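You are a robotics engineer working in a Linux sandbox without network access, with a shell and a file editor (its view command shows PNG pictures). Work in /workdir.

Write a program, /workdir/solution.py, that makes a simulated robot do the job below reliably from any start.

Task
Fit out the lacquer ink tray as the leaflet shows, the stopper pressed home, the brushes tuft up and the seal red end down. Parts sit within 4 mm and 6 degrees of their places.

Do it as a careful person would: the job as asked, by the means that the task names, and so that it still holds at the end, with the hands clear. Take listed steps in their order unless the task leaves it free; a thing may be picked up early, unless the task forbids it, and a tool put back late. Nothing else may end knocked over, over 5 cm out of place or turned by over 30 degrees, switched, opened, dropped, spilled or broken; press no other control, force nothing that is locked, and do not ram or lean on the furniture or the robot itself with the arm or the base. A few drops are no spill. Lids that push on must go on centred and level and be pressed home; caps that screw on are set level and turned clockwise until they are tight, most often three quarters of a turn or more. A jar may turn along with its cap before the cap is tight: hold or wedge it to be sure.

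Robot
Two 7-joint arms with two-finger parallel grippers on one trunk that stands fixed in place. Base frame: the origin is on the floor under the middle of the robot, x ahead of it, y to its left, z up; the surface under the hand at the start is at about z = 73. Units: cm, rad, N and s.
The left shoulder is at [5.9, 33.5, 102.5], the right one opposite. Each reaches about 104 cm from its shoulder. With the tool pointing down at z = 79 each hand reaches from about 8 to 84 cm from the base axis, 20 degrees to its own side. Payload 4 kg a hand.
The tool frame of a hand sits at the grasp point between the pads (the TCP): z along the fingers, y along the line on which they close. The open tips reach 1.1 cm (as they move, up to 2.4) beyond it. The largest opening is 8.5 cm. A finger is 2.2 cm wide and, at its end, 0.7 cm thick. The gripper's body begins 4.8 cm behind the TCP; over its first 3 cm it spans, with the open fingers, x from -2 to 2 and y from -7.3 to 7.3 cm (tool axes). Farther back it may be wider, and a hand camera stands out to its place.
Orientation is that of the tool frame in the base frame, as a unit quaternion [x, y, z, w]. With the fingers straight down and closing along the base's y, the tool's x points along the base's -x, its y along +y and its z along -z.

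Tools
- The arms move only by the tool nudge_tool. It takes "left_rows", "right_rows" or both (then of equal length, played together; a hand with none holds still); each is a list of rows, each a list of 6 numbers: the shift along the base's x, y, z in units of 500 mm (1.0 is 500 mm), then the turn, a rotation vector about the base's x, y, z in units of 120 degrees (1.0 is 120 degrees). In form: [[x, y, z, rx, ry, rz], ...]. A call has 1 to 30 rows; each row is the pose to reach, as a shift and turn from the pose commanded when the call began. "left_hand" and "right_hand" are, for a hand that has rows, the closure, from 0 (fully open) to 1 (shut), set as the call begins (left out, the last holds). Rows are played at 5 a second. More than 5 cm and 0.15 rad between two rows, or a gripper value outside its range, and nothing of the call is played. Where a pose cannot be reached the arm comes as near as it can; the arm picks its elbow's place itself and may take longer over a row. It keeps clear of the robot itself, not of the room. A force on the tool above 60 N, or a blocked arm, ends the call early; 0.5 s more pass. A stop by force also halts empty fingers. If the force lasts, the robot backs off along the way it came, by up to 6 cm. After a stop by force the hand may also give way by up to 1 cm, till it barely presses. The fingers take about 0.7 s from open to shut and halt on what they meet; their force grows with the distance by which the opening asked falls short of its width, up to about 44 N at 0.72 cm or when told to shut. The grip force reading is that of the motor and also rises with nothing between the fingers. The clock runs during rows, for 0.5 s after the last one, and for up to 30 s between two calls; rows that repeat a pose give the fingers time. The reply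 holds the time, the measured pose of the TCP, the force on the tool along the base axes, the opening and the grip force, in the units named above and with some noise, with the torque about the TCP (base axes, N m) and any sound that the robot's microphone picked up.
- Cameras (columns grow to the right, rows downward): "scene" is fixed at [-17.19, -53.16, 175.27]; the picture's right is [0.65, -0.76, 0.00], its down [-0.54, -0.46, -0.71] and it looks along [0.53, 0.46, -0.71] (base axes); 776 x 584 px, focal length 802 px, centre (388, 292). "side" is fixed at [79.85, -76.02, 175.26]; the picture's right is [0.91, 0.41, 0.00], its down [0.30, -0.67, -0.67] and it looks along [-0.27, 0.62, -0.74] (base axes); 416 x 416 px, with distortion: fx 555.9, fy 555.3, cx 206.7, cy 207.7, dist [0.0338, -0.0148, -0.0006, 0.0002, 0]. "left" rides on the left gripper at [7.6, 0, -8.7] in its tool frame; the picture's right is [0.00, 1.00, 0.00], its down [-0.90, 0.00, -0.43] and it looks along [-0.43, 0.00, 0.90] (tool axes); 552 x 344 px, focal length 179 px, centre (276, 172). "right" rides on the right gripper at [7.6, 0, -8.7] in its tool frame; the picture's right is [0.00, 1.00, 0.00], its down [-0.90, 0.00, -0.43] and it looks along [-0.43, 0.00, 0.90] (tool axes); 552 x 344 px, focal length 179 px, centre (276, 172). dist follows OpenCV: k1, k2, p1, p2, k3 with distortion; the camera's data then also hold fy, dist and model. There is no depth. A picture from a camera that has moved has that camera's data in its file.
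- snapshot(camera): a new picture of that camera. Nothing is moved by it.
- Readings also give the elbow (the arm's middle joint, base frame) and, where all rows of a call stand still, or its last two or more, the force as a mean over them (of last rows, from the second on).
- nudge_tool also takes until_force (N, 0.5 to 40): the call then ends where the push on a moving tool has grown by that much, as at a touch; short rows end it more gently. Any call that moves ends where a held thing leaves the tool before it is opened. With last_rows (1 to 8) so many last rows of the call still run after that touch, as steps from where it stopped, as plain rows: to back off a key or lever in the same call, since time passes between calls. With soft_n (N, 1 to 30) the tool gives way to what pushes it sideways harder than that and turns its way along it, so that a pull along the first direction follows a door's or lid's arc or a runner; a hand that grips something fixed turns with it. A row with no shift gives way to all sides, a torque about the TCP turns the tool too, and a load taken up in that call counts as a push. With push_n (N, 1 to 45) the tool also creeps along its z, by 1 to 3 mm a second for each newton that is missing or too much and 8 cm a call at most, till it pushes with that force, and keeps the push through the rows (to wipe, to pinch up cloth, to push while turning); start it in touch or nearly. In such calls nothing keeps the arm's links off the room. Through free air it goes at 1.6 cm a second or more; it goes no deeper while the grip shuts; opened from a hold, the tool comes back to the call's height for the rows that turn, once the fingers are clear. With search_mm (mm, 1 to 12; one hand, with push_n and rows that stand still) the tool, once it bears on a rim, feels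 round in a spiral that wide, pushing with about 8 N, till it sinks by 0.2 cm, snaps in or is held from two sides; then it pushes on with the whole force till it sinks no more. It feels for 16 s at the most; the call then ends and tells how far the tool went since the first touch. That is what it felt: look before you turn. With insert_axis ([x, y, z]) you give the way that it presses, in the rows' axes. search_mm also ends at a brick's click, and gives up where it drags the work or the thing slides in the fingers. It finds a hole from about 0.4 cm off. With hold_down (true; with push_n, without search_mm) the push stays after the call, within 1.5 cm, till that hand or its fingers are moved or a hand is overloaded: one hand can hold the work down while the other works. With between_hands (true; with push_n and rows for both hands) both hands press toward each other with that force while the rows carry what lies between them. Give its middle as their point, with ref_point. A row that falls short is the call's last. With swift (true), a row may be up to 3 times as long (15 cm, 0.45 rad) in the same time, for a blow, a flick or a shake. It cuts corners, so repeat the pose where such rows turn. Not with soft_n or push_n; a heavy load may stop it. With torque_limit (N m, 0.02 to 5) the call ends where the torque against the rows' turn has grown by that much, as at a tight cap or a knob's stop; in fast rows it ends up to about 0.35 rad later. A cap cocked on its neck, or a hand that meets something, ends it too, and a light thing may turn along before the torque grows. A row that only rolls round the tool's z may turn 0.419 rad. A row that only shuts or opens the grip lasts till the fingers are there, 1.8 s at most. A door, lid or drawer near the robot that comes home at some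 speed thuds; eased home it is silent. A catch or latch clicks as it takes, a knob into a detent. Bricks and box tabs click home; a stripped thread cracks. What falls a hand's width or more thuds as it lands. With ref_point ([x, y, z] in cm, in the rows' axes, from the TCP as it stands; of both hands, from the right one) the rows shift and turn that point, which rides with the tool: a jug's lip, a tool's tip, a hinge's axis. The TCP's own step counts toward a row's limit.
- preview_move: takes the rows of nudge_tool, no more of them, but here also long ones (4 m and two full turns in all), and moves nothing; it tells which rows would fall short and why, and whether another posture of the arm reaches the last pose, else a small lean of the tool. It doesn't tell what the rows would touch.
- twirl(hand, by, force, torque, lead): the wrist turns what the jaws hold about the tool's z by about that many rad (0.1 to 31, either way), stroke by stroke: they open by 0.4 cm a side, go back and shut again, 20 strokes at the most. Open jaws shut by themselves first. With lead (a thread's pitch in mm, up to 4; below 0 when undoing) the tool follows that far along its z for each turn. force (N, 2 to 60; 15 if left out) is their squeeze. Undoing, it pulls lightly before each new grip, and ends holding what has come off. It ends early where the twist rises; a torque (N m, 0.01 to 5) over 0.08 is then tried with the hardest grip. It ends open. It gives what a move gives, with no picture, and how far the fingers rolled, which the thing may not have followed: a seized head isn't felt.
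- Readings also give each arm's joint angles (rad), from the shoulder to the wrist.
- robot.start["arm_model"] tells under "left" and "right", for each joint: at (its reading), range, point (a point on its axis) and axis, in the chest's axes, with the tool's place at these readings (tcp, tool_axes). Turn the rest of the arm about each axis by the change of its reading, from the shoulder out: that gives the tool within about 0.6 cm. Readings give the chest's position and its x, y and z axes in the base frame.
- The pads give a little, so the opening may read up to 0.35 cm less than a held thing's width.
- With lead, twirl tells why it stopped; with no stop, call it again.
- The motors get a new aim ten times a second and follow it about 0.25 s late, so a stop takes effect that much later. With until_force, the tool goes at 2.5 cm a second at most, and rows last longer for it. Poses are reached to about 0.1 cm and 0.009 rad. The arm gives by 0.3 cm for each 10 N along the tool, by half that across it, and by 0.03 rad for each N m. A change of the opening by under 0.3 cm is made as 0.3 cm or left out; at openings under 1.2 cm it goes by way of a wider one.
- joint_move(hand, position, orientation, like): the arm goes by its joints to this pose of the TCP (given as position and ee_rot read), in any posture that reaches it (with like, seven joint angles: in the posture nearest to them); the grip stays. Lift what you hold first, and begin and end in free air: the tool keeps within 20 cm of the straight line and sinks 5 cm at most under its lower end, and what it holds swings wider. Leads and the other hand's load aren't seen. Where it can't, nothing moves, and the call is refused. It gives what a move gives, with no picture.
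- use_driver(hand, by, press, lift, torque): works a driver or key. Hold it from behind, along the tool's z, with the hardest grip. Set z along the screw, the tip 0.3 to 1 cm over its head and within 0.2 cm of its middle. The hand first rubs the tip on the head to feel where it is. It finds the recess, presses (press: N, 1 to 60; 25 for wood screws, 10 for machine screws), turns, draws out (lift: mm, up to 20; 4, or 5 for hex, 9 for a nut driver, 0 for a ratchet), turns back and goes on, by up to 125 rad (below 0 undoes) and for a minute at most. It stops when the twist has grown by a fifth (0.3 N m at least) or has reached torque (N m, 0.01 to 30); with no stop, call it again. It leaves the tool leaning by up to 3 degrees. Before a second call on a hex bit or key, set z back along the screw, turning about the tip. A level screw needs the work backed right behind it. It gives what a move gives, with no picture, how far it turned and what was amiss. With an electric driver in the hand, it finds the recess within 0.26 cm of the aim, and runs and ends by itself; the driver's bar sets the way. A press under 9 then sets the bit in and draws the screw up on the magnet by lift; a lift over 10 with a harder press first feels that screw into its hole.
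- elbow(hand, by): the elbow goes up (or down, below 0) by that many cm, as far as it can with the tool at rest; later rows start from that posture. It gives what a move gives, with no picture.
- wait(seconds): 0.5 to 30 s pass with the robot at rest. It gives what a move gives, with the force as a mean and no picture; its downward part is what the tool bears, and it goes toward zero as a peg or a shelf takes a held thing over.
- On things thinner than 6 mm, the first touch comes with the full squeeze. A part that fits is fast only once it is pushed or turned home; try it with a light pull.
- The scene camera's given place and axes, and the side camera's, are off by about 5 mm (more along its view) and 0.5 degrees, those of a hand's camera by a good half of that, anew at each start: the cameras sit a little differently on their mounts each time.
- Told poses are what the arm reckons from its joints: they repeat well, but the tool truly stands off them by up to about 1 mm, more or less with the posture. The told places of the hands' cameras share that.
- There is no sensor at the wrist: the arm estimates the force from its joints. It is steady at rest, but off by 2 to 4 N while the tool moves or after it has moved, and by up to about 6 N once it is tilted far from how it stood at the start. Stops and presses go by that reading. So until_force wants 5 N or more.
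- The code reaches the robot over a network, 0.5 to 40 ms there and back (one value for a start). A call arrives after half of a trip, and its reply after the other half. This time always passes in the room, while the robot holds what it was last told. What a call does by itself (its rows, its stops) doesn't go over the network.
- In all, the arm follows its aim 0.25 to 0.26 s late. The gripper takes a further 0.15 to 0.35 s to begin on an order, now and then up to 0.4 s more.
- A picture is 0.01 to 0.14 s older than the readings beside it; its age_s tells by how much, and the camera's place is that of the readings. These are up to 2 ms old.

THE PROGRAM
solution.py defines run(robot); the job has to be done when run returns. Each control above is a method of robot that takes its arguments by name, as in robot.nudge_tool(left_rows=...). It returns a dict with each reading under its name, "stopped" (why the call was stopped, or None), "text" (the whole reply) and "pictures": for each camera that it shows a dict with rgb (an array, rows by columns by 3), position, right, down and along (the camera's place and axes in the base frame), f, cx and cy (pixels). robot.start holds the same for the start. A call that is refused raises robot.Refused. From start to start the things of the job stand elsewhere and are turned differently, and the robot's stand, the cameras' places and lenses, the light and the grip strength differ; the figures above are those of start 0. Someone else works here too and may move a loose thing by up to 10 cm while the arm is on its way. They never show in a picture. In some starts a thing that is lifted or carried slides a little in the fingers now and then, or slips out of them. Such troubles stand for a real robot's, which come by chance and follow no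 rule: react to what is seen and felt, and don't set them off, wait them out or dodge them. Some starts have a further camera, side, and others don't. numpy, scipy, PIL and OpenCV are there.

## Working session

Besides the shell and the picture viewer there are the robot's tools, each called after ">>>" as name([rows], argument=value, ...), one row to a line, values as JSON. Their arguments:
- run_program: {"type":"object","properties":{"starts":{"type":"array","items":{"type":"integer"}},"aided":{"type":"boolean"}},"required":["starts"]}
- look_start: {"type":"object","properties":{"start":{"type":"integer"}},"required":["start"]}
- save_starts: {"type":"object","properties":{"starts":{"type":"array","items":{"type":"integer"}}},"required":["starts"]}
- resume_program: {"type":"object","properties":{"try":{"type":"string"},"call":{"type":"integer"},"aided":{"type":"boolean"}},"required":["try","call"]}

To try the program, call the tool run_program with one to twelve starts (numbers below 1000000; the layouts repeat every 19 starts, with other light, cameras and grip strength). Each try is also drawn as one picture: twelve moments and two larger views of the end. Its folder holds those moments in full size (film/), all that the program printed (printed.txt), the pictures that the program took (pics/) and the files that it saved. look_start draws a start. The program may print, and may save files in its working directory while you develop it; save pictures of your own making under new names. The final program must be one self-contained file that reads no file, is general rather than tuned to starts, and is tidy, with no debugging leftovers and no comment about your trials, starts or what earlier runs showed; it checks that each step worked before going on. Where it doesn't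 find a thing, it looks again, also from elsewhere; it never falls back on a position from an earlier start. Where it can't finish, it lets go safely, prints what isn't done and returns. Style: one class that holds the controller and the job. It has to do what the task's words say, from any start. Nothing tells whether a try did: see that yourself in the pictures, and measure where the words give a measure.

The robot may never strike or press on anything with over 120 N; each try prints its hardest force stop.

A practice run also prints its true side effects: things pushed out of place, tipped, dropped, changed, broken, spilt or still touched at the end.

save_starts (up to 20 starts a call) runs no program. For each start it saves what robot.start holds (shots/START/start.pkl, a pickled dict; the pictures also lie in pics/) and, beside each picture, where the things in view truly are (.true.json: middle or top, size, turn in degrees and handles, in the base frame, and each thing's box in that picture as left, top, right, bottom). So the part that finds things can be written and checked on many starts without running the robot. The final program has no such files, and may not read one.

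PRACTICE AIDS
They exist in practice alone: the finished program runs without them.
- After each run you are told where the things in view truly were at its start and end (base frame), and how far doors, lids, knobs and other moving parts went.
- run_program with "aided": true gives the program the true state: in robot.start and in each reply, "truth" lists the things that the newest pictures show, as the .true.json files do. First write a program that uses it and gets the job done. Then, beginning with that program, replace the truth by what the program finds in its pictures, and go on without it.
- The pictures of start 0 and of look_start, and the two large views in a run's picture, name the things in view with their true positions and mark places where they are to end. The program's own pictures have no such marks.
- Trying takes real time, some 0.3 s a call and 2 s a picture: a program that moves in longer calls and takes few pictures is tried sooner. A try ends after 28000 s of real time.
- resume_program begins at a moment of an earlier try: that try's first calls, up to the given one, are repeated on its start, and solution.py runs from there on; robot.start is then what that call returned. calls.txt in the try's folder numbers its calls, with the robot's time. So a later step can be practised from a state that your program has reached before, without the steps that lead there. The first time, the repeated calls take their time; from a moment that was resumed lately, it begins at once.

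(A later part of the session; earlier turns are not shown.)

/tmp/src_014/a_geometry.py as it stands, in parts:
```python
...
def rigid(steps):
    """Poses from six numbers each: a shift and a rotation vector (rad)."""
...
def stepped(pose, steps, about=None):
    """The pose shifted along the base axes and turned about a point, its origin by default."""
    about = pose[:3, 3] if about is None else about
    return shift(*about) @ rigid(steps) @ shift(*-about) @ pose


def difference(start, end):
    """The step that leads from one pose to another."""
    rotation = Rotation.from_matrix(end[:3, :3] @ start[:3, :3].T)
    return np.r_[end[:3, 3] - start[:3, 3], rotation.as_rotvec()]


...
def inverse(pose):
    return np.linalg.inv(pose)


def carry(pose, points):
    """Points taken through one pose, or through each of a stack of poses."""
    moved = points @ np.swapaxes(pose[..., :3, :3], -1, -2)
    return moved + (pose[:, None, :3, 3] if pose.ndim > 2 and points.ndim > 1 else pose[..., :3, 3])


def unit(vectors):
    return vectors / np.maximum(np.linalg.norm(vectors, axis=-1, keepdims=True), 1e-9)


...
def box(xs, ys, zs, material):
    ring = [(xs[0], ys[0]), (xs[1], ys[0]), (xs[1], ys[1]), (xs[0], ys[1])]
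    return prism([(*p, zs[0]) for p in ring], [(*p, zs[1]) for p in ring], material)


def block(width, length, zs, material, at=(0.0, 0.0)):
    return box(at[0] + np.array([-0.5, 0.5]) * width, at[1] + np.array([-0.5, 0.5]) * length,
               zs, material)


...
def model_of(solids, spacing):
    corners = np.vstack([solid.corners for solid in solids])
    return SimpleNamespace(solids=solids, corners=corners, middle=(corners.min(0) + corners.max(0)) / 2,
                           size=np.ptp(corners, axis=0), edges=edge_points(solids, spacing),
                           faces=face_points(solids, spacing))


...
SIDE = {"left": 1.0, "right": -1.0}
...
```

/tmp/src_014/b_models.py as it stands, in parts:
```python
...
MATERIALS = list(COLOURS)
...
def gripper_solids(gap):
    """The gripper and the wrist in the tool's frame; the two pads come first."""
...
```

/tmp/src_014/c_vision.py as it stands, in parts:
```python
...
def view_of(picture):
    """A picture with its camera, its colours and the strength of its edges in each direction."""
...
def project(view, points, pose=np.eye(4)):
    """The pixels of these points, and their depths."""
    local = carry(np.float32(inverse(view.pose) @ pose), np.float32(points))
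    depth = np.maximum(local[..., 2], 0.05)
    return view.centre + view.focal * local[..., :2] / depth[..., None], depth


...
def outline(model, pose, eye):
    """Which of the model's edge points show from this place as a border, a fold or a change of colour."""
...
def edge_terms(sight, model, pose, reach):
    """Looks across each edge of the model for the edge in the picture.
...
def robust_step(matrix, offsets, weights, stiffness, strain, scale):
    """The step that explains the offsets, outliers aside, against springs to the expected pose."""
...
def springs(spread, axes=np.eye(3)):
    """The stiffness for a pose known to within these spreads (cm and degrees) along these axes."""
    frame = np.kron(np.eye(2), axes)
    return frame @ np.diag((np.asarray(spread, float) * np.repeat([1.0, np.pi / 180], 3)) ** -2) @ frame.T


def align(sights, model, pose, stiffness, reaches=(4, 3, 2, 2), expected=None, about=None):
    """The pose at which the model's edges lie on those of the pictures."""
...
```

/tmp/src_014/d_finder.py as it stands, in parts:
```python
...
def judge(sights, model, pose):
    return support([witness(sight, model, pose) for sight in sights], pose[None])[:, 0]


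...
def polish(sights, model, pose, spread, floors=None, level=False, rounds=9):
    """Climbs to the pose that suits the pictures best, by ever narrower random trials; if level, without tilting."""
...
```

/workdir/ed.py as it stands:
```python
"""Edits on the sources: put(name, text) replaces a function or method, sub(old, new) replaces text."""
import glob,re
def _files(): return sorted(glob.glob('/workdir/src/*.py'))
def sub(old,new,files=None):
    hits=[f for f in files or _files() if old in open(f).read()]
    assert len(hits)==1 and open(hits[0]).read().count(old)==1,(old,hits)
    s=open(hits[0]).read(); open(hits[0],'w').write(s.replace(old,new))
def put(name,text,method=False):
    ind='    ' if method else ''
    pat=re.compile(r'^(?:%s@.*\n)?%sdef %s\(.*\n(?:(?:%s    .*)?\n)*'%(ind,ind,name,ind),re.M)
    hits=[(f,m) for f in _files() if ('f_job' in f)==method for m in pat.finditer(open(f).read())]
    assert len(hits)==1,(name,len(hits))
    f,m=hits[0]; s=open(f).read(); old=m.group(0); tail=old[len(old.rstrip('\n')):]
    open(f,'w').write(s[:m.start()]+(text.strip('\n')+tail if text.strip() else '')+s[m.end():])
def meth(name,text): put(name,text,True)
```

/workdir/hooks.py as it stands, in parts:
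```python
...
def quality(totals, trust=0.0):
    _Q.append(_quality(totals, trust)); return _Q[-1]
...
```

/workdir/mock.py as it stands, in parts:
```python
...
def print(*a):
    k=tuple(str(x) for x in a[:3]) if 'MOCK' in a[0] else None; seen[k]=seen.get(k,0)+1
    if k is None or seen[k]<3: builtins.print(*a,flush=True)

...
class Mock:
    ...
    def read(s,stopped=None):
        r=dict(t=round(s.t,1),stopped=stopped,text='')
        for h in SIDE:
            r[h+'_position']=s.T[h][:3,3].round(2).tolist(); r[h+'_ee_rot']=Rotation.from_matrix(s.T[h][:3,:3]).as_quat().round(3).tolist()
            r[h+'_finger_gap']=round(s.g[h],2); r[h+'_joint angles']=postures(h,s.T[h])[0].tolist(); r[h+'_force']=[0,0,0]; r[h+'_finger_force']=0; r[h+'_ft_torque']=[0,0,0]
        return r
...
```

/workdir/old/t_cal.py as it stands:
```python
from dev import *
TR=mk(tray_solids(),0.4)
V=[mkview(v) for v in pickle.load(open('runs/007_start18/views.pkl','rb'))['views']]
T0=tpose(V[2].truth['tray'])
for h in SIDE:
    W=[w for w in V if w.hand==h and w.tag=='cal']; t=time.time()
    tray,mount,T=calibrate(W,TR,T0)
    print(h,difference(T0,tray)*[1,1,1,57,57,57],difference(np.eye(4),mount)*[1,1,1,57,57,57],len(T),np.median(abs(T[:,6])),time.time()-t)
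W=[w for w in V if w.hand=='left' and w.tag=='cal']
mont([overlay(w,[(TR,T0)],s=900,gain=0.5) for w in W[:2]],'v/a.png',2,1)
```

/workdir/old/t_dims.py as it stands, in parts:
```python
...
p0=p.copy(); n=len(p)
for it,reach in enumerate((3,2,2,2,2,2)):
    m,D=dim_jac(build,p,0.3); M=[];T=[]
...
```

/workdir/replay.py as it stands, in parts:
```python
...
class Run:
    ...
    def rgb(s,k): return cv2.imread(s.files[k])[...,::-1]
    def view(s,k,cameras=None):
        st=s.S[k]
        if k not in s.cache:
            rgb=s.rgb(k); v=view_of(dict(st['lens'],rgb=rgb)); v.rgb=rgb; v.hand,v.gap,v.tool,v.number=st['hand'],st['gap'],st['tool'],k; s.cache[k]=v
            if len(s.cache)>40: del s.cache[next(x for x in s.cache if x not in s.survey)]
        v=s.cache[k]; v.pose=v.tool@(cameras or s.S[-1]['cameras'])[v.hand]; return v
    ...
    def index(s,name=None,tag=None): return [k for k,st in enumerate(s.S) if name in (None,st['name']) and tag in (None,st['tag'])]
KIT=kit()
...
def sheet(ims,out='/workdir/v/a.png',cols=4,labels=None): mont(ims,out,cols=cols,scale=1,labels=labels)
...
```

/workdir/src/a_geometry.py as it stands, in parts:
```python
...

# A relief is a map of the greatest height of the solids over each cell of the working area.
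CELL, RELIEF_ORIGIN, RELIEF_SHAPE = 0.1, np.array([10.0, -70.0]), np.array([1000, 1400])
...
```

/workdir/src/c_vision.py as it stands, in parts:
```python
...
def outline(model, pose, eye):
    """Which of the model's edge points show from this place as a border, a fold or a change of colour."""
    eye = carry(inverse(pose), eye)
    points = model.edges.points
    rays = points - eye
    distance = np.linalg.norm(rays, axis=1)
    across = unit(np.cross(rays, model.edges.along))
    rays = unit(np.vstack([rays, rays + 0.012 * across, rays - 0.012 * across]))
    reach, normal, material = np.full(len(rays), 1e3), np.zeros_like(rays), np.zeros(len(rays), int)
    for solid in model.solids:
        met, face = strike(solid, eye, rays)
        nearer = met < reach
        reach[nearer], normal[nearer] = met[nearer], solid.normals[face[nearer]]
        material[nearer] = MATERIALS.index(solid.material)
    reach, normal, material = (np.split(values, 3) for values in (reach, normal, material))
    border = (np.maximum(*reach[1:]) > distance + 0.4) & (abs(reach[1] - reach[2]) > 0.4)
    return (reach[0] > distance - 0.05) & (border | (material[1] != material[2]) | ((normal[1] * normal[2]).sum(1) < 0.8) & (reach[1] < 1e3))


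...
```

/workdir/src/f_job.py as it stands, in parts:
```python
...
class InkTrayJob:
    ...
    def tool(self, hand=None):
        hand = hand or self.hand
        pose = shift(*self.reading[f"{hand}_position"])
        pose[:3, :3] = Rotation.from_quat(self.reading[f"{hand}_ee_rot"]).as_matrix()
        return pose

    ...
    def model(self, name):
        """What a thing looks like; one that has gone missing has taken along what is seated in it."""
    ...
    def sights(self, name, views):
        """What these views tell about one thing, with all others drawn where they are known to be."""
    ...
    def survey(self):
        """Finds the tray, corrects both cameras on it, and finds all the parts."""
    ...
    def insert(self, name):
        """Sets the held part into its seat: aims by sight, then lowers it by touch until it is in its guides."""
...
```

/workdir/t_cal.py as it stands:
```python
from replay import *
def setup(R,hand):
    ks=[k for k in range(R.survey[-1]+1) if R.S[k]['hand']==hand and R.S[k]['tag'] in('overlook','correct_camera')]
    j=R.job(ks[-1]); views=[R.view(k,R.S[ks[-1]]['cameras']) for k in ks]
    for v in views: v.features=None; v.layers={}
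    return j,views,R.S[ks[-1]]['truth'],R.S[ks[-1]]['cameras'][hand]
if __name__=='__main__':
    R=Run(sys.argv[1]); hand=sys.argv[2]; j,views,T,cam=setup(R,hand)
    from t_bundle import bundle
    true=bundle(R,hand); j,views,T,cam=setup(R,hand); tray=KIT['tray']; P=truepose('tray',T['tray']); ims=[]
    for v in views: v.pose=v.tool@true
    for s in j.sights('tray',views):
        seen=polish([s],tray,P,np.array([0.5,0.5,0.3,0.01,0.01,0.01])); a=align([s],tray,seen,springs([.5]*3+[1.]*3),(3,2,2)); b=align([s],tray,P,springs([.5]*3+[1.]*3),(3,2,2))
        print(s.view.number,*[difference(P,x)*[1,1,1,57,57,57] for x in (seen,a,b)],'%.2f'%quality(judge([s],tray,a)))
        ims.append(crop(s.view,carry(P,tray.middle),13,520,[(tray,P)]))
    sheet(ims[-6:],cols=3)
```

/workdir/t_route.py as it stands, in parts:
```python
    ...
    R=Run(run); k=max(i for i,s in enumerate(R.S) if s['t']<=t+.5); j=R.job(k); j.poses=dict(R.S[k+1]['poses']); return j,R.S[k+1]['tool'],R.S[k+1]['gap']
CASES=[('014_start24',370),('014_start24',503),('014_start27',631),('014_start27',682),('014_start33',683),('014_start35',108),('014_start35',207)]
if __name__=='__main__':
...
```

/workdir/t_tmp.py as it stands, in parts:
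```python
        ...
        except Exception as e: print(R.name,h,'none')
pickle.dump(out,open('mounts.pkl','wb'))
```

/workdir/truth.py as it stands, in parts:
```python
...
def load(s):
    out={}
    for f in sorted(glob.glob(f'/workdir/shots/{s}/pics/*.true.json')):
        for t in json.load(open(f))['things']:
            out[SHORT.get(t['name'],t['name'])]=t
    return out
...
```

View /workdir/v/a.png

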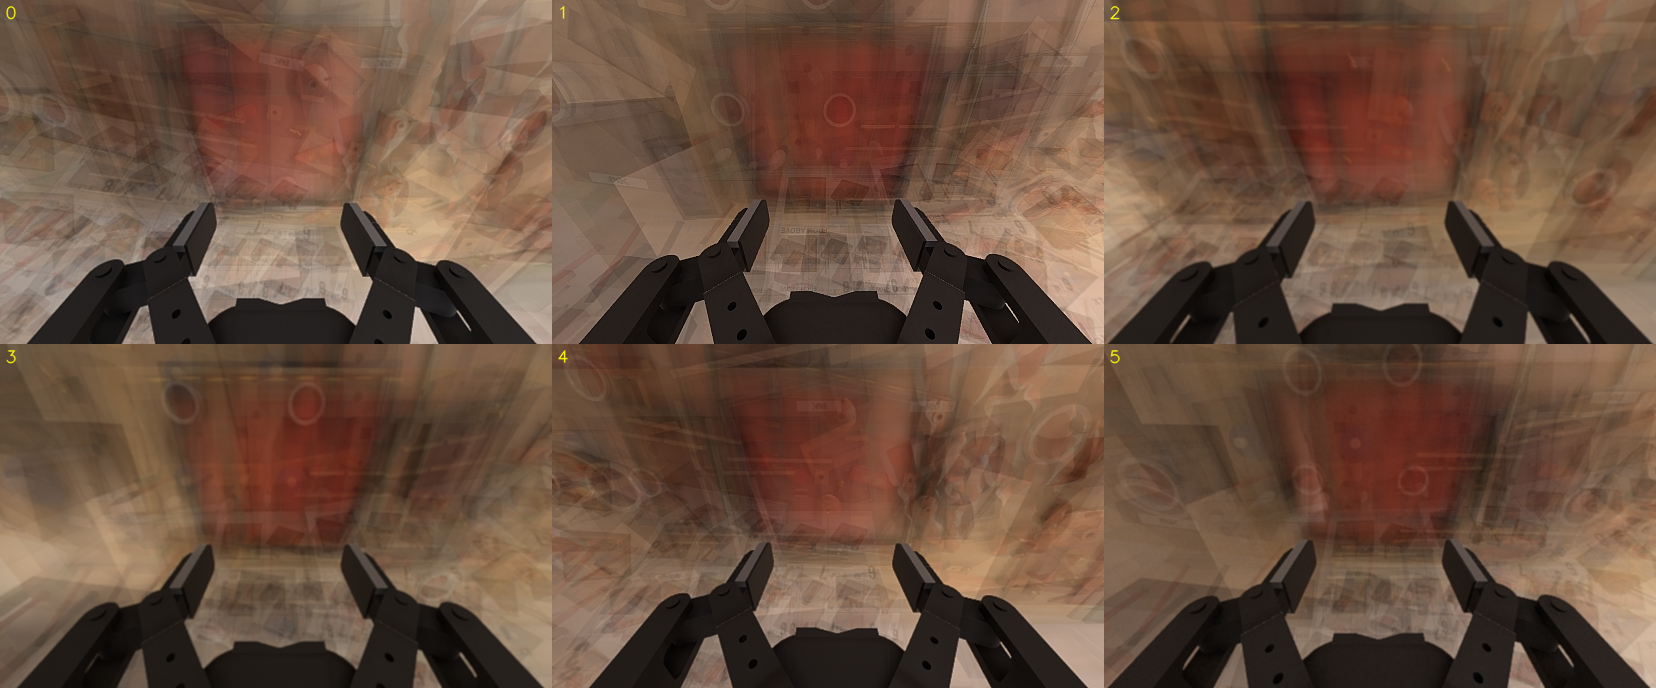

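```bash
cd /workdir && cat > t_cal2.py <<'EOF'
from t_cal import *
M=pickle.load(open('mounts.pkl','rb'))
STRIPS=model_of([box((1.09,1.1),ys,(-2.63,0.82),'gripper') for ys in ((-4.95,-4.42),(4.42,4.95))],0.15)
def by_fingers(R,views,cam,seed=0):
    still=view_of(dict(R.S[views[0].number]['lens'],rgb=np.mean([v.rgb for v in views],0))); still.pose=cam
    free=np.full((172,276),99,np.float32); s=SimpleNamespace(view=still,cover=free,edge_cover=free,evidence={MATERIALS.index('gripper'):0*still.image[...,0]})
    seen=polish([s],STRIPS,np.eye(4),np.array([.4,.4,.4,.002,.002,.002]),rounds=12)
    seen=align([s],STRIPS,seen,springs([.3]*6),(4,3,2,2),np.eye(4),cam[:3,3])
    return inverse(seen)@cam,quality(judge([s],STRIPS,seen))
def calibrate2(sights, model, guess, tight=0.02):
    stiffness = np.zeros((12, 12))
    stiffness[:6, :6], stiffness[6:, 6:] = springs([3, 3, 0.03, 0.01, 0.01, 3]), springs([tight] * 3+[0.3]*3)
    scale, matrices, offsets = np.sqrt(springs([0.06, 0.06, 0.06, 0.3, 0.3, 0.12])), [], []
    for sight in sights:
        seen = polish([sight], model, guess, np.array([0.5, 0.5, 0.3, 0.01, 0.01, 0.01]))
        seen = align([sight], model, seen, springs([0.5] * 3 + [1.0] * 3), (3, 2, 2))
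        axes, arm = sight.view.tool[:3, :3], guess[:3, 3] - sight.view.tool[:3, 3]
        matrices.append(scale @ np.c_[np.eye(6), -np.block([[axes, np.cross(axes.T, arm).T], [0 * axes, axes]])])
        offsets.append(scale @ difference(guess, seen))
    step = robust_step(np.vstack(matrices), np.concatenate(offsets), 1.0, stiffness, np.zeros(12), 6.0)
    return stepped(guess, step[:6]), rigid(step[6:])
def off(c,true): d=difference(np.eye(4),c@inverse(true)); return d*[1,1,1,57,57,57]
if __name__=='__main__':
  res=[]
  for (name,h),true in M.items():
    if name.startswith('011') and name[-2:] in('20','23','31'): continue
    R=Run(name); j,views,T,cam=setup(R,h); old=R.S[-1]['cameras'][h]
    c1,q=by_fingers(R,views,cam)
    for v in views: v.pose=v.tool@c1
    pose,m=calibrate2(j.sights('tray',views[-5:]),KIT['tray'],j.poses['tray']); c2=m@c1
    res.append([off(c,true) for c in (cam,old,c1,c2)]); print(name[4:],h[0],'%.2f'%q,*res[-1][2:])
  print(np.sqrt(np.mean(np.square(res),0))); print(np.median(np.abs(res),0)); print(np.mean(res,0))
EOF
time ./py t_cal2.py
```

```text
start19 l 0.78 [-0.01  0.09  0.03 -0.14  0.25  0.04] [-0.01  0.09  0.02 -0.05  0.19  0.06]
start19 r 0.76 [ 0.01 -0.   -0.04  0.01 -0.04  0.04] [ 0.   -0.   -0.04 -0.03 -0.12  0.18]
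start21 l 0.76 [-0.03  0.04  0.    0.16  0.16  0.25] [-0.03  0.04  0.    0.13  0.15  0.27]
start21 r 0.73 [ 0.02  0.03 -0.04  0.02  0.45 -0.07] [ 0.02  0.03 -0.04  0.02  0.14  0.06]
start26 l 0.76 [ 0.   -0.04  0.05 -0.21  0.49  0.47] [ 0.   -0.04  0.04 -0.33  0.13  0.33]
start26 r 0.74 [0.04 0.01 0.03 0.26 0.21 0.14] [ 0.03  0.01  0.02  0.09 -0.03  0.03]
start20 l 0.73 [ 0.01 -0.    0.02  0.02  0.27  0.04] [ 0.   -0.01  0.   -0.11  0.    0.01]
start20 r 0.72 [-0.08 -0.04  0.16  0.12  0.35  0.16] [-0.08 -0.04  0.14  0.09  0.27  0.3 ]
start23 l 0.71 [-0.02 -0.   -0.06 -0.1   0.46 -0.07] [-0.02 -0.   -0.07 -0.12  0.57 -0.11]
start23 r 0.78 [-0.    0.02 -0.02  0.05 -0.08  0.03] [ 0.    0.02 -0.02  0.03 -0.05  0.11]
start31 l 0.78 [-0.   -0.04  0.02 -0.14  0.16 -0.2 ] [-0.01 -0.04  0.02 -0.22  0.08 -0.23]
start31 r 0.76 [ 0.    0.    0.01 -0.06 -0.06 -0.24] [ 0.    0.01  0.02  0.03 -0.01 -0.11]
start24 l 0.73 [0.03 0.01 0.04 0.15 0.11 0.14] [ 0.03  0.01  0.02  0.07 -0.11  0.08]
start24 r 0.76 [ 0.   -0.02  0.07 -0.21 -0.01 -0.09] [ 0.   -0.01  0.06 -0.14  0.01 -0.16]
start27 l 0.60 [ 0.27 -0.31 -0.33 -0.08  0.08  0.03] [ 0.24 -0.29 -0.29 -0.37 -0.41 -0.17]
start27 r 0.77 [-0.01 -0.01 -0.01  0.12 -0.17 -0.04] [-0.01 -0.   -0.01  0.06  0.04 -0.04]
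start29 l 0.76 [ 0.07 -0.    0.03  0.39  0.02 -0.01] [ 0.07 -0.01  0.02  0.2  -0.16 -0.06]
start29 r 0.75 [-0.01 -0.06 -0.01 -0.3  -0.01 -0.05] [-0.01 -0.06 -0.01 -0.13  0.09  0.03]
start33 l 0.79 [-0.01  0.01  0.01  0.02  0.34  0.  ] [-0.01  0.01  0.01  0.03  0.14  0.01]
start33 r 0.74 [0.   0.   0.01 0.05 0.09 0.09] [ 0.    0.    0.01  0.02 -0.02  0.08]
start35 l 0.77 [ 0.01  0.   -0.02 -0.1   0.26 -0.11] [ 0.01  0.   -0.03  0.01  0.25 -0.15]
start35 r 0.74 [-0.04 -0.12  0.09 -0.89  0.67  0.14] [-0.03 -0.12  0.1  -0.92  0.46  0.19]
start36 r 0.76 [ 0.03  0.07 -0.01  0.1  -0.15  0.14] [ 0.04  0.07 -0.01  0.   -0.04  0.12]
[[0.2  0.25 0.3  0.29 0.24 0.25]
 [0.05 0.04 0.09 0.2  0.19 0.2 ]
 [0.06 0.08 0.09 0.24 0.27 0.15]
 [0.06 0.07 0.07 0.24 0.21 0.16]]
[[0.13 0.18 0.18 0.13 0.08 0.11]
 [0.01 0.03 0.02 0.1  0.1  0.12]
 [0.01 0.02 0.03 0.12 0.16 0.09]
 [0.01 0.01 0.02 0.09 0.12 0.11]]
[[-0.02 -0.05 -0.05 -0.02  0.09  0.04]
 [-0.01  0.01 -0.03 -0.05  0.08  0.04]
 [ 0.01 -0.02  0.   -0.03  0.17  0.04]
 [ 0.01 -0.01 -0.   -0.07  0.07  0.04]]
real	0m20.235s
user	0m20.039s
sys	0m0.148s
```

```bash
cd /workdir && cat > t_tmp.py <<'EOF'
from t_cal2 import *
ims=[]
for name,h in (('014_start27','right'),('014_start27','left')):
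    R=Run(name); j,views,T,cam=setup(R,h); rgb=np.mean([v.rgb for v in views],0)
    im=(255*(rgb[190:344,:,::-1]/255)**.5).astype(np.uint8); im=cv2.resize(im,None,fx=3,fy=3,interpolation=cv2.INTER_CUBIC)
    v=views[0]; v.pose=M[name,h]
    m=model_of(gripper_solids(8.52)[:9],.2)
    if h=='right':
      for p in project(v,m.edges.points[outline(m,np.eye(4),v.pose[:3,3])])[0]:
        if p[0]>276: cv2.circle(im,(int((p[0]+.5)*3),int((p[1]-190+.5)*3)),1,(0,255,0),-1)
    for x in range(0,552,20): cv2.putText(im,str(x),(x*3,12),0,.4,(0,255,255))
    for y in range(200,344,20): cv2.putText(im,str(y),(0,(y-190)*3),0,.4,(0,255,255))
    ims.append(im)
cv2.imwrite('v/a.png',np.vstack(ims))
EOF
./py t_tmp.py
```

```text
(no output)
```

View /workdir/v/a.png

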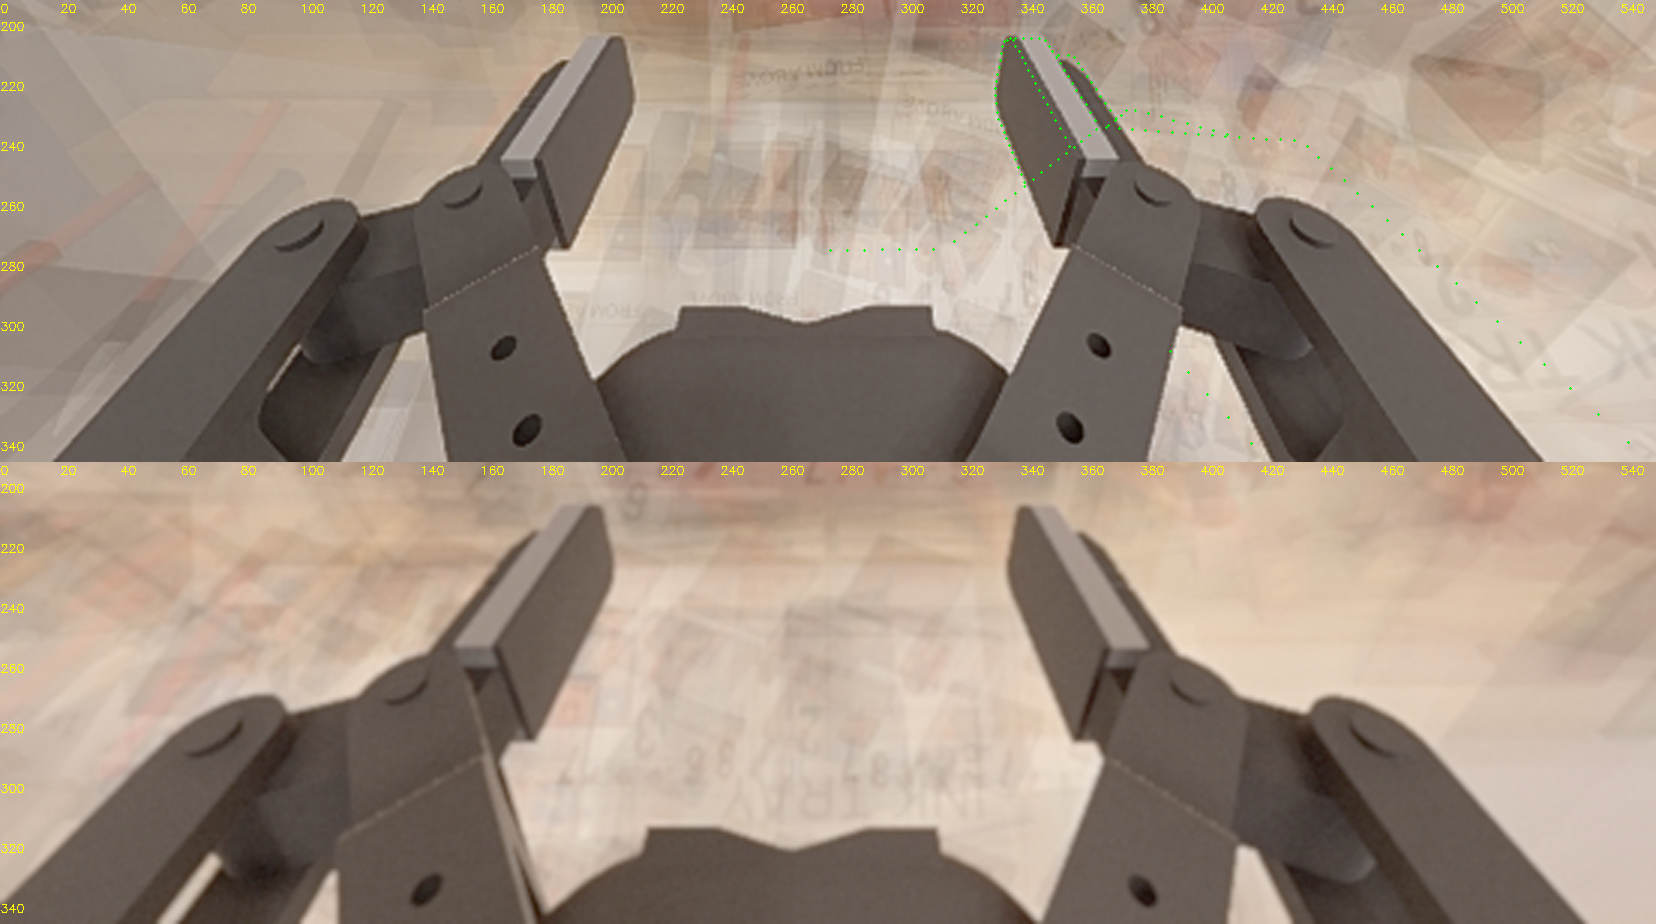

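```bash
cd /workdir && cat > /tmp/e3.py <<'EOF'
import sys; sys.path.insert(0,'/workdir')
from ed import *
sub('''    eye = carry(inverse(pose), eye)
    points = model.edges.points
    rays = points - eye
''','''    eye, points = carry(inverse(pose), eye), model.edges.points
    if not model.solids:
        return np.ones(len(points), bool)
    rays = points - eye
''')
sub('''# A relief is a map''','''def wire_model(lines, count=10):
    """A model that has nothing but edges: these lines from one point to another, and their mirror images in y."""
    starts, ends = np.split(np.repeat(np.vstack([lines, np.array(lines) * ((1, -1, 1) * 2)]), count, 0), 2, axis=1)
    shares = (np.arange(len(starts))[:, None] % count + 0.5) / count
    return SimpleNamespace(solids=[], edges=SimpleNamespace(
        points=starts + shares * (ends - starts), along=unit(ends - starts),
        length=np.linalg.norm(ends - starts, axis=1) / count))


# A relief is a map''')
EOF
python /tmp/e3.py; cat > t_wire.py <<'EOF'
from t_cal import *
M=pickle.load(open('mounts.pkl','rb'))
if not os.path.exists('means.pkl'):
    D={}
    for d in sorted(glob.glob('runs/01[134]*')):
      R=Run(os.path.basename(d))
      for h in SIDE:
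        ks=[k for k in range(R.survey[-1]+1) if R.S[k]['hand']==h and R.S[k]['tag'] in('overlook','correct_camera')]
        D[R.name,h]=dict(lens=R.S[ks[0]]['lens'],m8=np.mean([R.rgb(k) for k in ks],0).astype(np.uint8),m4=np.mean([R.rgb(k) for k in ks[:4]],0).astype(np.uint8),raw=R.S[0]['cameras'][h],old=R.S[-1]['cameras'][h])
    pickle.dump(D,open('means.pkl','wb'))
D=pickle.load(open('means.pkl','rb'))
def still(key,cam,m='m8'):
    v=view_of(dict(D[key]['lens'],rgb=D[key][m])); v.pose=cam; v.tensor=v.colours=None; return SimpleNamespace(view=v,cover=np.full((172,276),99,np.float32))
def off(c,true): return difference(np.eye(4),c@inverse(true))*[1,1,1,57,57,57]
if __name__=='__main__':
    cam=M['014_start27','right']
    def back(p,axis,val):
        ray=cam[:3,:3]@np.array([(p[0]-275.5)/179,(p[1]-171.5)/179,1]); return cam[:3,3]+ray*(val-cam[axis,3])/ray[axis]
    SEG=[((330,231),(346,269),1,4.26),((330.3,207),(328,221),1,4.26),((333,203),(342,203),0,.9),((448,272),(500,334),0,1.35),((398,258.5),(412,261.5),0,.6),
         ((350,282),(336,311),0,1.5),((288,293),(304,293),0,1.5),((312,302),(324,309),0,1.5),((389,304),(382,332),0,1.95),((347,210),(366,241),0,1.1),((339,211),(356,241),0,1.1),((369,228),(375,242),0,.8)]
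    L=np.array([np.r_[back(a,ax,v),back(b,ax,v)] for a,b,ax,v in SEG]); L0=L.copy()
    keys=[k for k in M if not(k[0][:3]=='011' and k[0][-2:] in('20','23','31'))]; S=[still(k,M[k]) for k in keys]; n=len(keys)
    for it,reach in enumerate((5,5,4,4,3,3,2,2,2,2)):
        A=[];b=[];w=[];tag=[]
        for i,s in enumerate(S):
            for l in range(len(L)):
                m=wire_model(L[l:l+1]); t=edge_terms(s,m,np.eye(4),reach)
                if not len(t): continue
                sg=np.where(t[:,1]>0,1,-1)[:,None]**np.array([0,1,0]); sh=((t[:,:3]*sg-L[l,:3])@(L[l,3:]-L[l,:3])/((L[l,3:]-L[l,:3])**2).sum())[:,None]
                a=np.zeros((len(t),6*n+L.size)); a[:,6*i:6*i+6]=-np.c_[t[:,3:6],np.cross(t[:,:3],t[:,3:6])]
                a[:,6*n+6*l:6*n+6*l+6]=np.c_[t[:,3:6]*sg*(1-sh),t[:,3:6]*sg*sh]; A.append(a); b.append(t[:,6]); w.append(t[:,7]*4); tag+=[(i,l)]*len(t)
        K=np.zeros((a.shape[1],)*2); strain=np.r_[np.concatenate([difference(np.eye(4),s.view.pose@inverse(M[k])) for s,k in zip(S,keys)]),(L-L0).ravel()]
        for i in range(n): K[6*i:6*i+6,6*i:6*i+6]=springs([.04]*3+[.15]*3)
        for l in range(len(L)):
            d=unit(L[l,3:]-L[l,:3])
            for e in (0,3): K[6*n+6*l+e:6*n+6*l+e+3,6*n+6*l+e:6*n+6*l+e+3]=np.eye(3)/1.5**2+np.outer(d,d)*0
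            K[6*n+6*l:6*n+6*l+6,6*n+6*l:6*n+6*l+6]+=np.kron([[1,-1],[-1,1]],np.eye(3))/.4**2
        A,b,w,tag=np.vstack(A),np.concatenate(b),np.concatenate(w),np.array(tag); step=robust_step(A,b,w,K,strain,reach/2)
        for i,s in enumerate(S): s.view.pose=rigid(step[6*i:6*i+6])@s.view.pose
        L=L+step[6*n:].reshape(L.shape)
    print('rms by line',np.array([np.sqrt(np.average(b[tag[:,1]==l]**2,weights=w[tag[:,1]==l])) for l in range(len(L))]))
    print(L); E=np.array([off(s.view.pose,M[k]) for s,k in zip(S,keys)]); print(np.median(abs(E),0),E.mean(0),E.std(0))
    pickle.dump((L,{k:s.view.pose for k,s in zip(keys,S)}),open('wire.pkl','wb'))
    ims=[]
    for s,k in list(zip(S,keys))[::4]:
        im=(255*(D[k]['m8'][190:344,:,::-1]/255)**.5).astype(np.uint8); im=cv2.resize(im,None,fx=1.6,fy=1.6,interpolation=cv2.INTER_CUBIC)
        for p in project(s.view,wire_model(L).edges.points)[0]: cv2.circle(im,(int((p[0]+.5)*1.6),int((p[1]-190+.5)*1.6)),1,(0,255,0),-1)
        ims.append(im)
    sheet(ims,cols=2)
EOF
time ./py t_wire.py
```

```text
rms by line [0.25 0.5  0.6  0.17 0.09 0.31 0.21 0.26 0.4  0.06 0.06 0.08]
[[-0.86  4.2   0.98 -0.84  4.16 -2.16]
 [ 0.11  4.11  0.8  -1.15  4.23  0.64]
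 [ 0.98  4.1   0.87  1.01  4.69  0.87]
 [ 1.35  7.23 -4.37  1.37  6.96 -6.29]
 [ 0.77  6.   -3.14  0.77  6.54 -3.33]
 [ 1.68  3.02 -4.84  1.74  2.24 -5.76]
 [ 1.04  0.68 -4.86  1.04  1.23 -4.86]
 [ 0.8   1.86 -5.06  0.82  2.16 -5.31]
 [ 1.74  3.71 -5.84  1.88  3.14 -6.5 ]
 [ 1.22  4.34 -0.13  1.2   4.36 -2.54]
 [ 1.22  4.34 -0.22  1.2   4.36 -2.54]
 [ 0.83  5.5  -1.33  0.82  5.51 -2.32]]
[0.01 0.01 0.02 0.06 0.05 0.05] [-0.   -0.01  0.   -0.03 -0.    0.03] [0.03 0.04 0.04 0.16 0.13 0.11]
real	0m3.821s
user	0m3.688s
sys	0m0.128s
```

View /workdir/v/a.png

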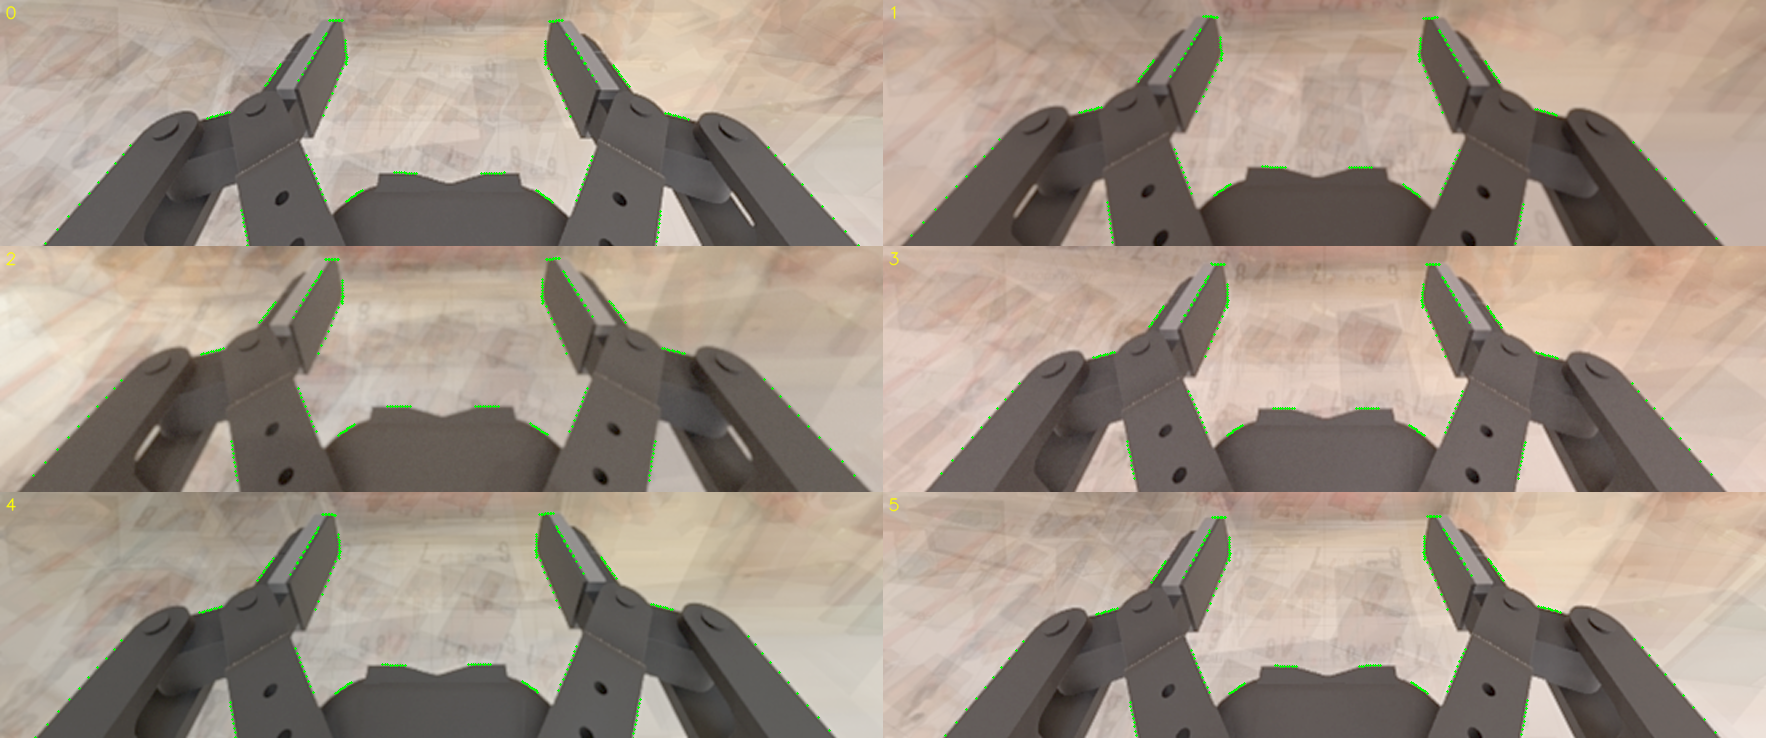

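```bash
cd /workdir && python - <<'EOF'
s=open('t_wire.py').read()
s=s.replace("L0=L.copy()","L,P=pickle.load(open('wire.pkl','rb')); L=np.vstack([L[[0,3,4,5,6,7,10,11]],[[1.1,4.95,.2,1.1,4.95,-2.4],[1.1,4.5,-2.63,1.1,4.88,-2.63],[-.9,4.2,-2.65,-.9,4.45,-2.65]]]); L0=L.copy()")
s=s.replace("S=[still(k,M[k]) for k in keys]","S=[still(k,P[k]) for k in keys]").replace("(5,5,4,4,3,3,2,2,2,2)","(3,2,2,2,2,2)").replace("open('wire.pkl','wb')","open('wire2.pkl','wb')")
open('t_wire2.py','w').write(s)
EOF
./py t_wire2.py; cat > t_wire3.py <<'EOF'
from t_wire import *
L,P=pickle.load(open('wire2.pkl','rb')); W=wire_model(L.round(2)); rng=np.random.default_rng(0)
def cal(key,cam,m,reaches):
    s=still(key,cam,m); seen=align([s],W,np.eye(4),springs([.3]*6),reaches,about=cam[:3,3]); t=edge_terms(s,W,seen,2)
    return inverse(seen)@cam,(t[:,7]*(abs(t[:,6])<1)).sum()/t[:,7].sum()
for m in ('m8','m4'):
  for reaches in ((24,16,12,8,6,4,3,2,2),(30,30,20,20,12,8,5,3,2,2)):
    E=[];bad=0;Q=[];B=[]
    for k in P:
        c,q=cal(k,D[k]['raw'],m,reaches); E.append(off(c,M[k])); Q.append(q)
        for _ in range(8):
            c2,q2=cal(k,c@rigid(rng.standard_normal(6)*np.repeat([.45,.45/57],3)),m,reaches)
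            if abs(off(c2,c)[:3]).max()>.06: bad+=1; B.append(round(q2,2))
    E=np.array(E); print(m,len(reaches),'med',np.median(abs(E),0),'max',abs(E).max(0),'mean',E.mean(0),'bad',bad,'/',8*len(P),'minq %.2f'%min(Q),np.array(B))
E=np.array([off(D[k]['old'],M[k]) for k in P]); print('old',np.median(abs(E),0),abs(E).max(0))
EOF
./py t_wire3.py
```

```text
rms by line [0.24 0.25 0.09 0.19 0.24 0.2  0.1  0.13 0.34 0.16 0.27]
[[-0.87  4.2   0.98 -0.88  4.18 -2.16]
 [ 1.33  7.24 -4.39  1.36  6.97 -6.3 ]
 [ 0.82  5.98 -3.18  0.82  6.51 -3.38]
 [ 1.68  3.02 -4.83  1.73  2.24 -5.75]
 [ 1.08  0.69 -4.89  1.09  1.23 -4.88]
 [ 0.82  1.84 -5.08  0.86  2.15 -5.32]
 [ 1.2   4.35 -0.22  1.18  4.37 -2.54]
 [ 0.82  5.52 -1.33  0.8   5.54 -2.31]
 [ 1.23  4.84  0.2   1.25  4.84 -2.4 ]
 [ 1.22  4.52 -2.74  1.17  4.89 -2.71]
 [-0.93  4.22 -2.6  -1.02  4.28 -2.66]]
[0.01 0.01 0.02 0.06 0.07 0.06] [-0.   -0.01  0.   -0.04 -0.    0.03] [0.03 0.04 0.04 0.17 0.12 0.11]
m8 9 med [0.01 0.01 0.02 0.08 0.08 0.07] max [0.09 0.12 0.14 0.82 0.49 0.38] mean [-0.   -0.01  0.   -0.04  0.02  0.03] bad 27 / 184 minq 0.98 [0.91 0.83 0.87 0.64 0.91 0.67 0.78 0.86 0.68 0.7  0.9  0.7  0.7  0.79 0.83 0.85 0.59 0.88 0.67 0.79 0.57 0.82 0.96 0.84 0.8  0.66 0.79]
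m8 10 med [0.01 0.01 0.02 0.08 0.08 0.07] max [0.09 0.12 0.14 0.82 0.49 0.38] mean [-0.   -0.01  0.   -0.04  0.02  0.03] bad 9 / 184 minq 0.98 [0.73 0.93 0.7  0.61 0.72 0.68 0.69 0.6  0.81]
m4 9 med [0.01 0.01 0.02 0.08 0.08 0.07] max [0.09 0.12 0.14 0.8  0.48 0.39] mean [-0.   -0.01  0.   -0.03  0.02  0.03] bad 32 / 184 minq 0.98 [0.7  0.78 0.89 0.77 0.77 0.74 0.75 0.75 0.89 0.91 0.7  0.74 0.77 0.79 0.69 0.79 0.77 0.63 0.73 0.77 0.66 0.73 0.78 0.71 0.75 0.76 0.79 0.83 0.82 0.9  0.74 0.8 ]
m4 10 med [0.01 0.01 0.02 0.07 0.08 0.07] max [0.09 0.12 0.14 0.8  0.48 0.39] mean [-0.   -0.01  0.   -0.03  0.02  0.03] bad 7 / 184 minq 0.98 [0.74 0.77 0.8  0.73 0.87 0.9  0.61]
old [0.01 0.03 0.02 0.1  0.1  0.12] [0.14 0.1  0.38 0.66 0.55 0.48]
```

```bash
cd /workdir && cat t_survey.py; python - <<'EOF'
import pickle,numpy as np
L,P=pickle.load(open('wire2.pkl','rb')); print([tuple(round(float(x),2) for x in l) for l in L])
EOF
```

```text
from replay import *
from multiprocessing import Pool
def one(name):
    r=Run(name); out=[]; k=r.survey[-1]; j=r.job(k); j.poses={'tray':r.S[k+1]['poses']['tray']}; j.cameras=r.S[k+1]['cameras']; j.lay_board(j.poses['tray']); t0=time.time()
    for n in list(KIT)[1:]:
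        j.poses[n],q=j.find(n,j.survey_views,j.board_area()); j.since[n]=0; t=r.S[k+1]['truth'].get(n)
        d=np.linalg.norm(carry(j.poses[n],KIT[n].middle)-t['centre']) if t else -1; tilt=angle(j.poses[n][:3,2],np.array([0,0,1.]))
        out.append('%s %.2f'%(n[:5],q)+(' !!%.1f t%d'%(d,tilt) if not 0<=d<.35 or abs(90-abs(90-tilt)-(90-abs(90-t['tilt'])))>8 else ''))
    return name[-2:]+' '+' '.join(out)+' %.0fs'%(time.time()-t0)
with Pool(2) as p:
    for x in p.imap(one,[os.path.basename(d) for d in sorted(glob.glob('runs/'+sys.argv[1]))]): print(x,flush=True)
[(-0.87, 4.2, 0.98, -0.88, 4.18, -2.16), (1.33, 7.24, -4.39, 1.36, 6.97, -6.3), (0.82, 5.98, -3.18, 0.82, 6.51, -3.38), (1.68, 3.02, -4.83, 1.73, 2.24, -5.75), (1.08, 0.69, -4.89, 1.09, 1.23, -4.88), (0.82, 1.84, -5.08, 0.86, 2.15, -5.32), (1.2, 4.35, -0.22, 1.18, 4.37, -2.54), (0.82, 5.52, -1.33, 0.8, 5.54, -2.31), (1.23, 4.84, 0.2, 1.25, 4.84, -2.4), (1.22, 4.52, -2.74, 1.17, 4.89, -2.71), (-0.93, 4.22, -2.6, -1.02, 4.28, -2.66)]
```

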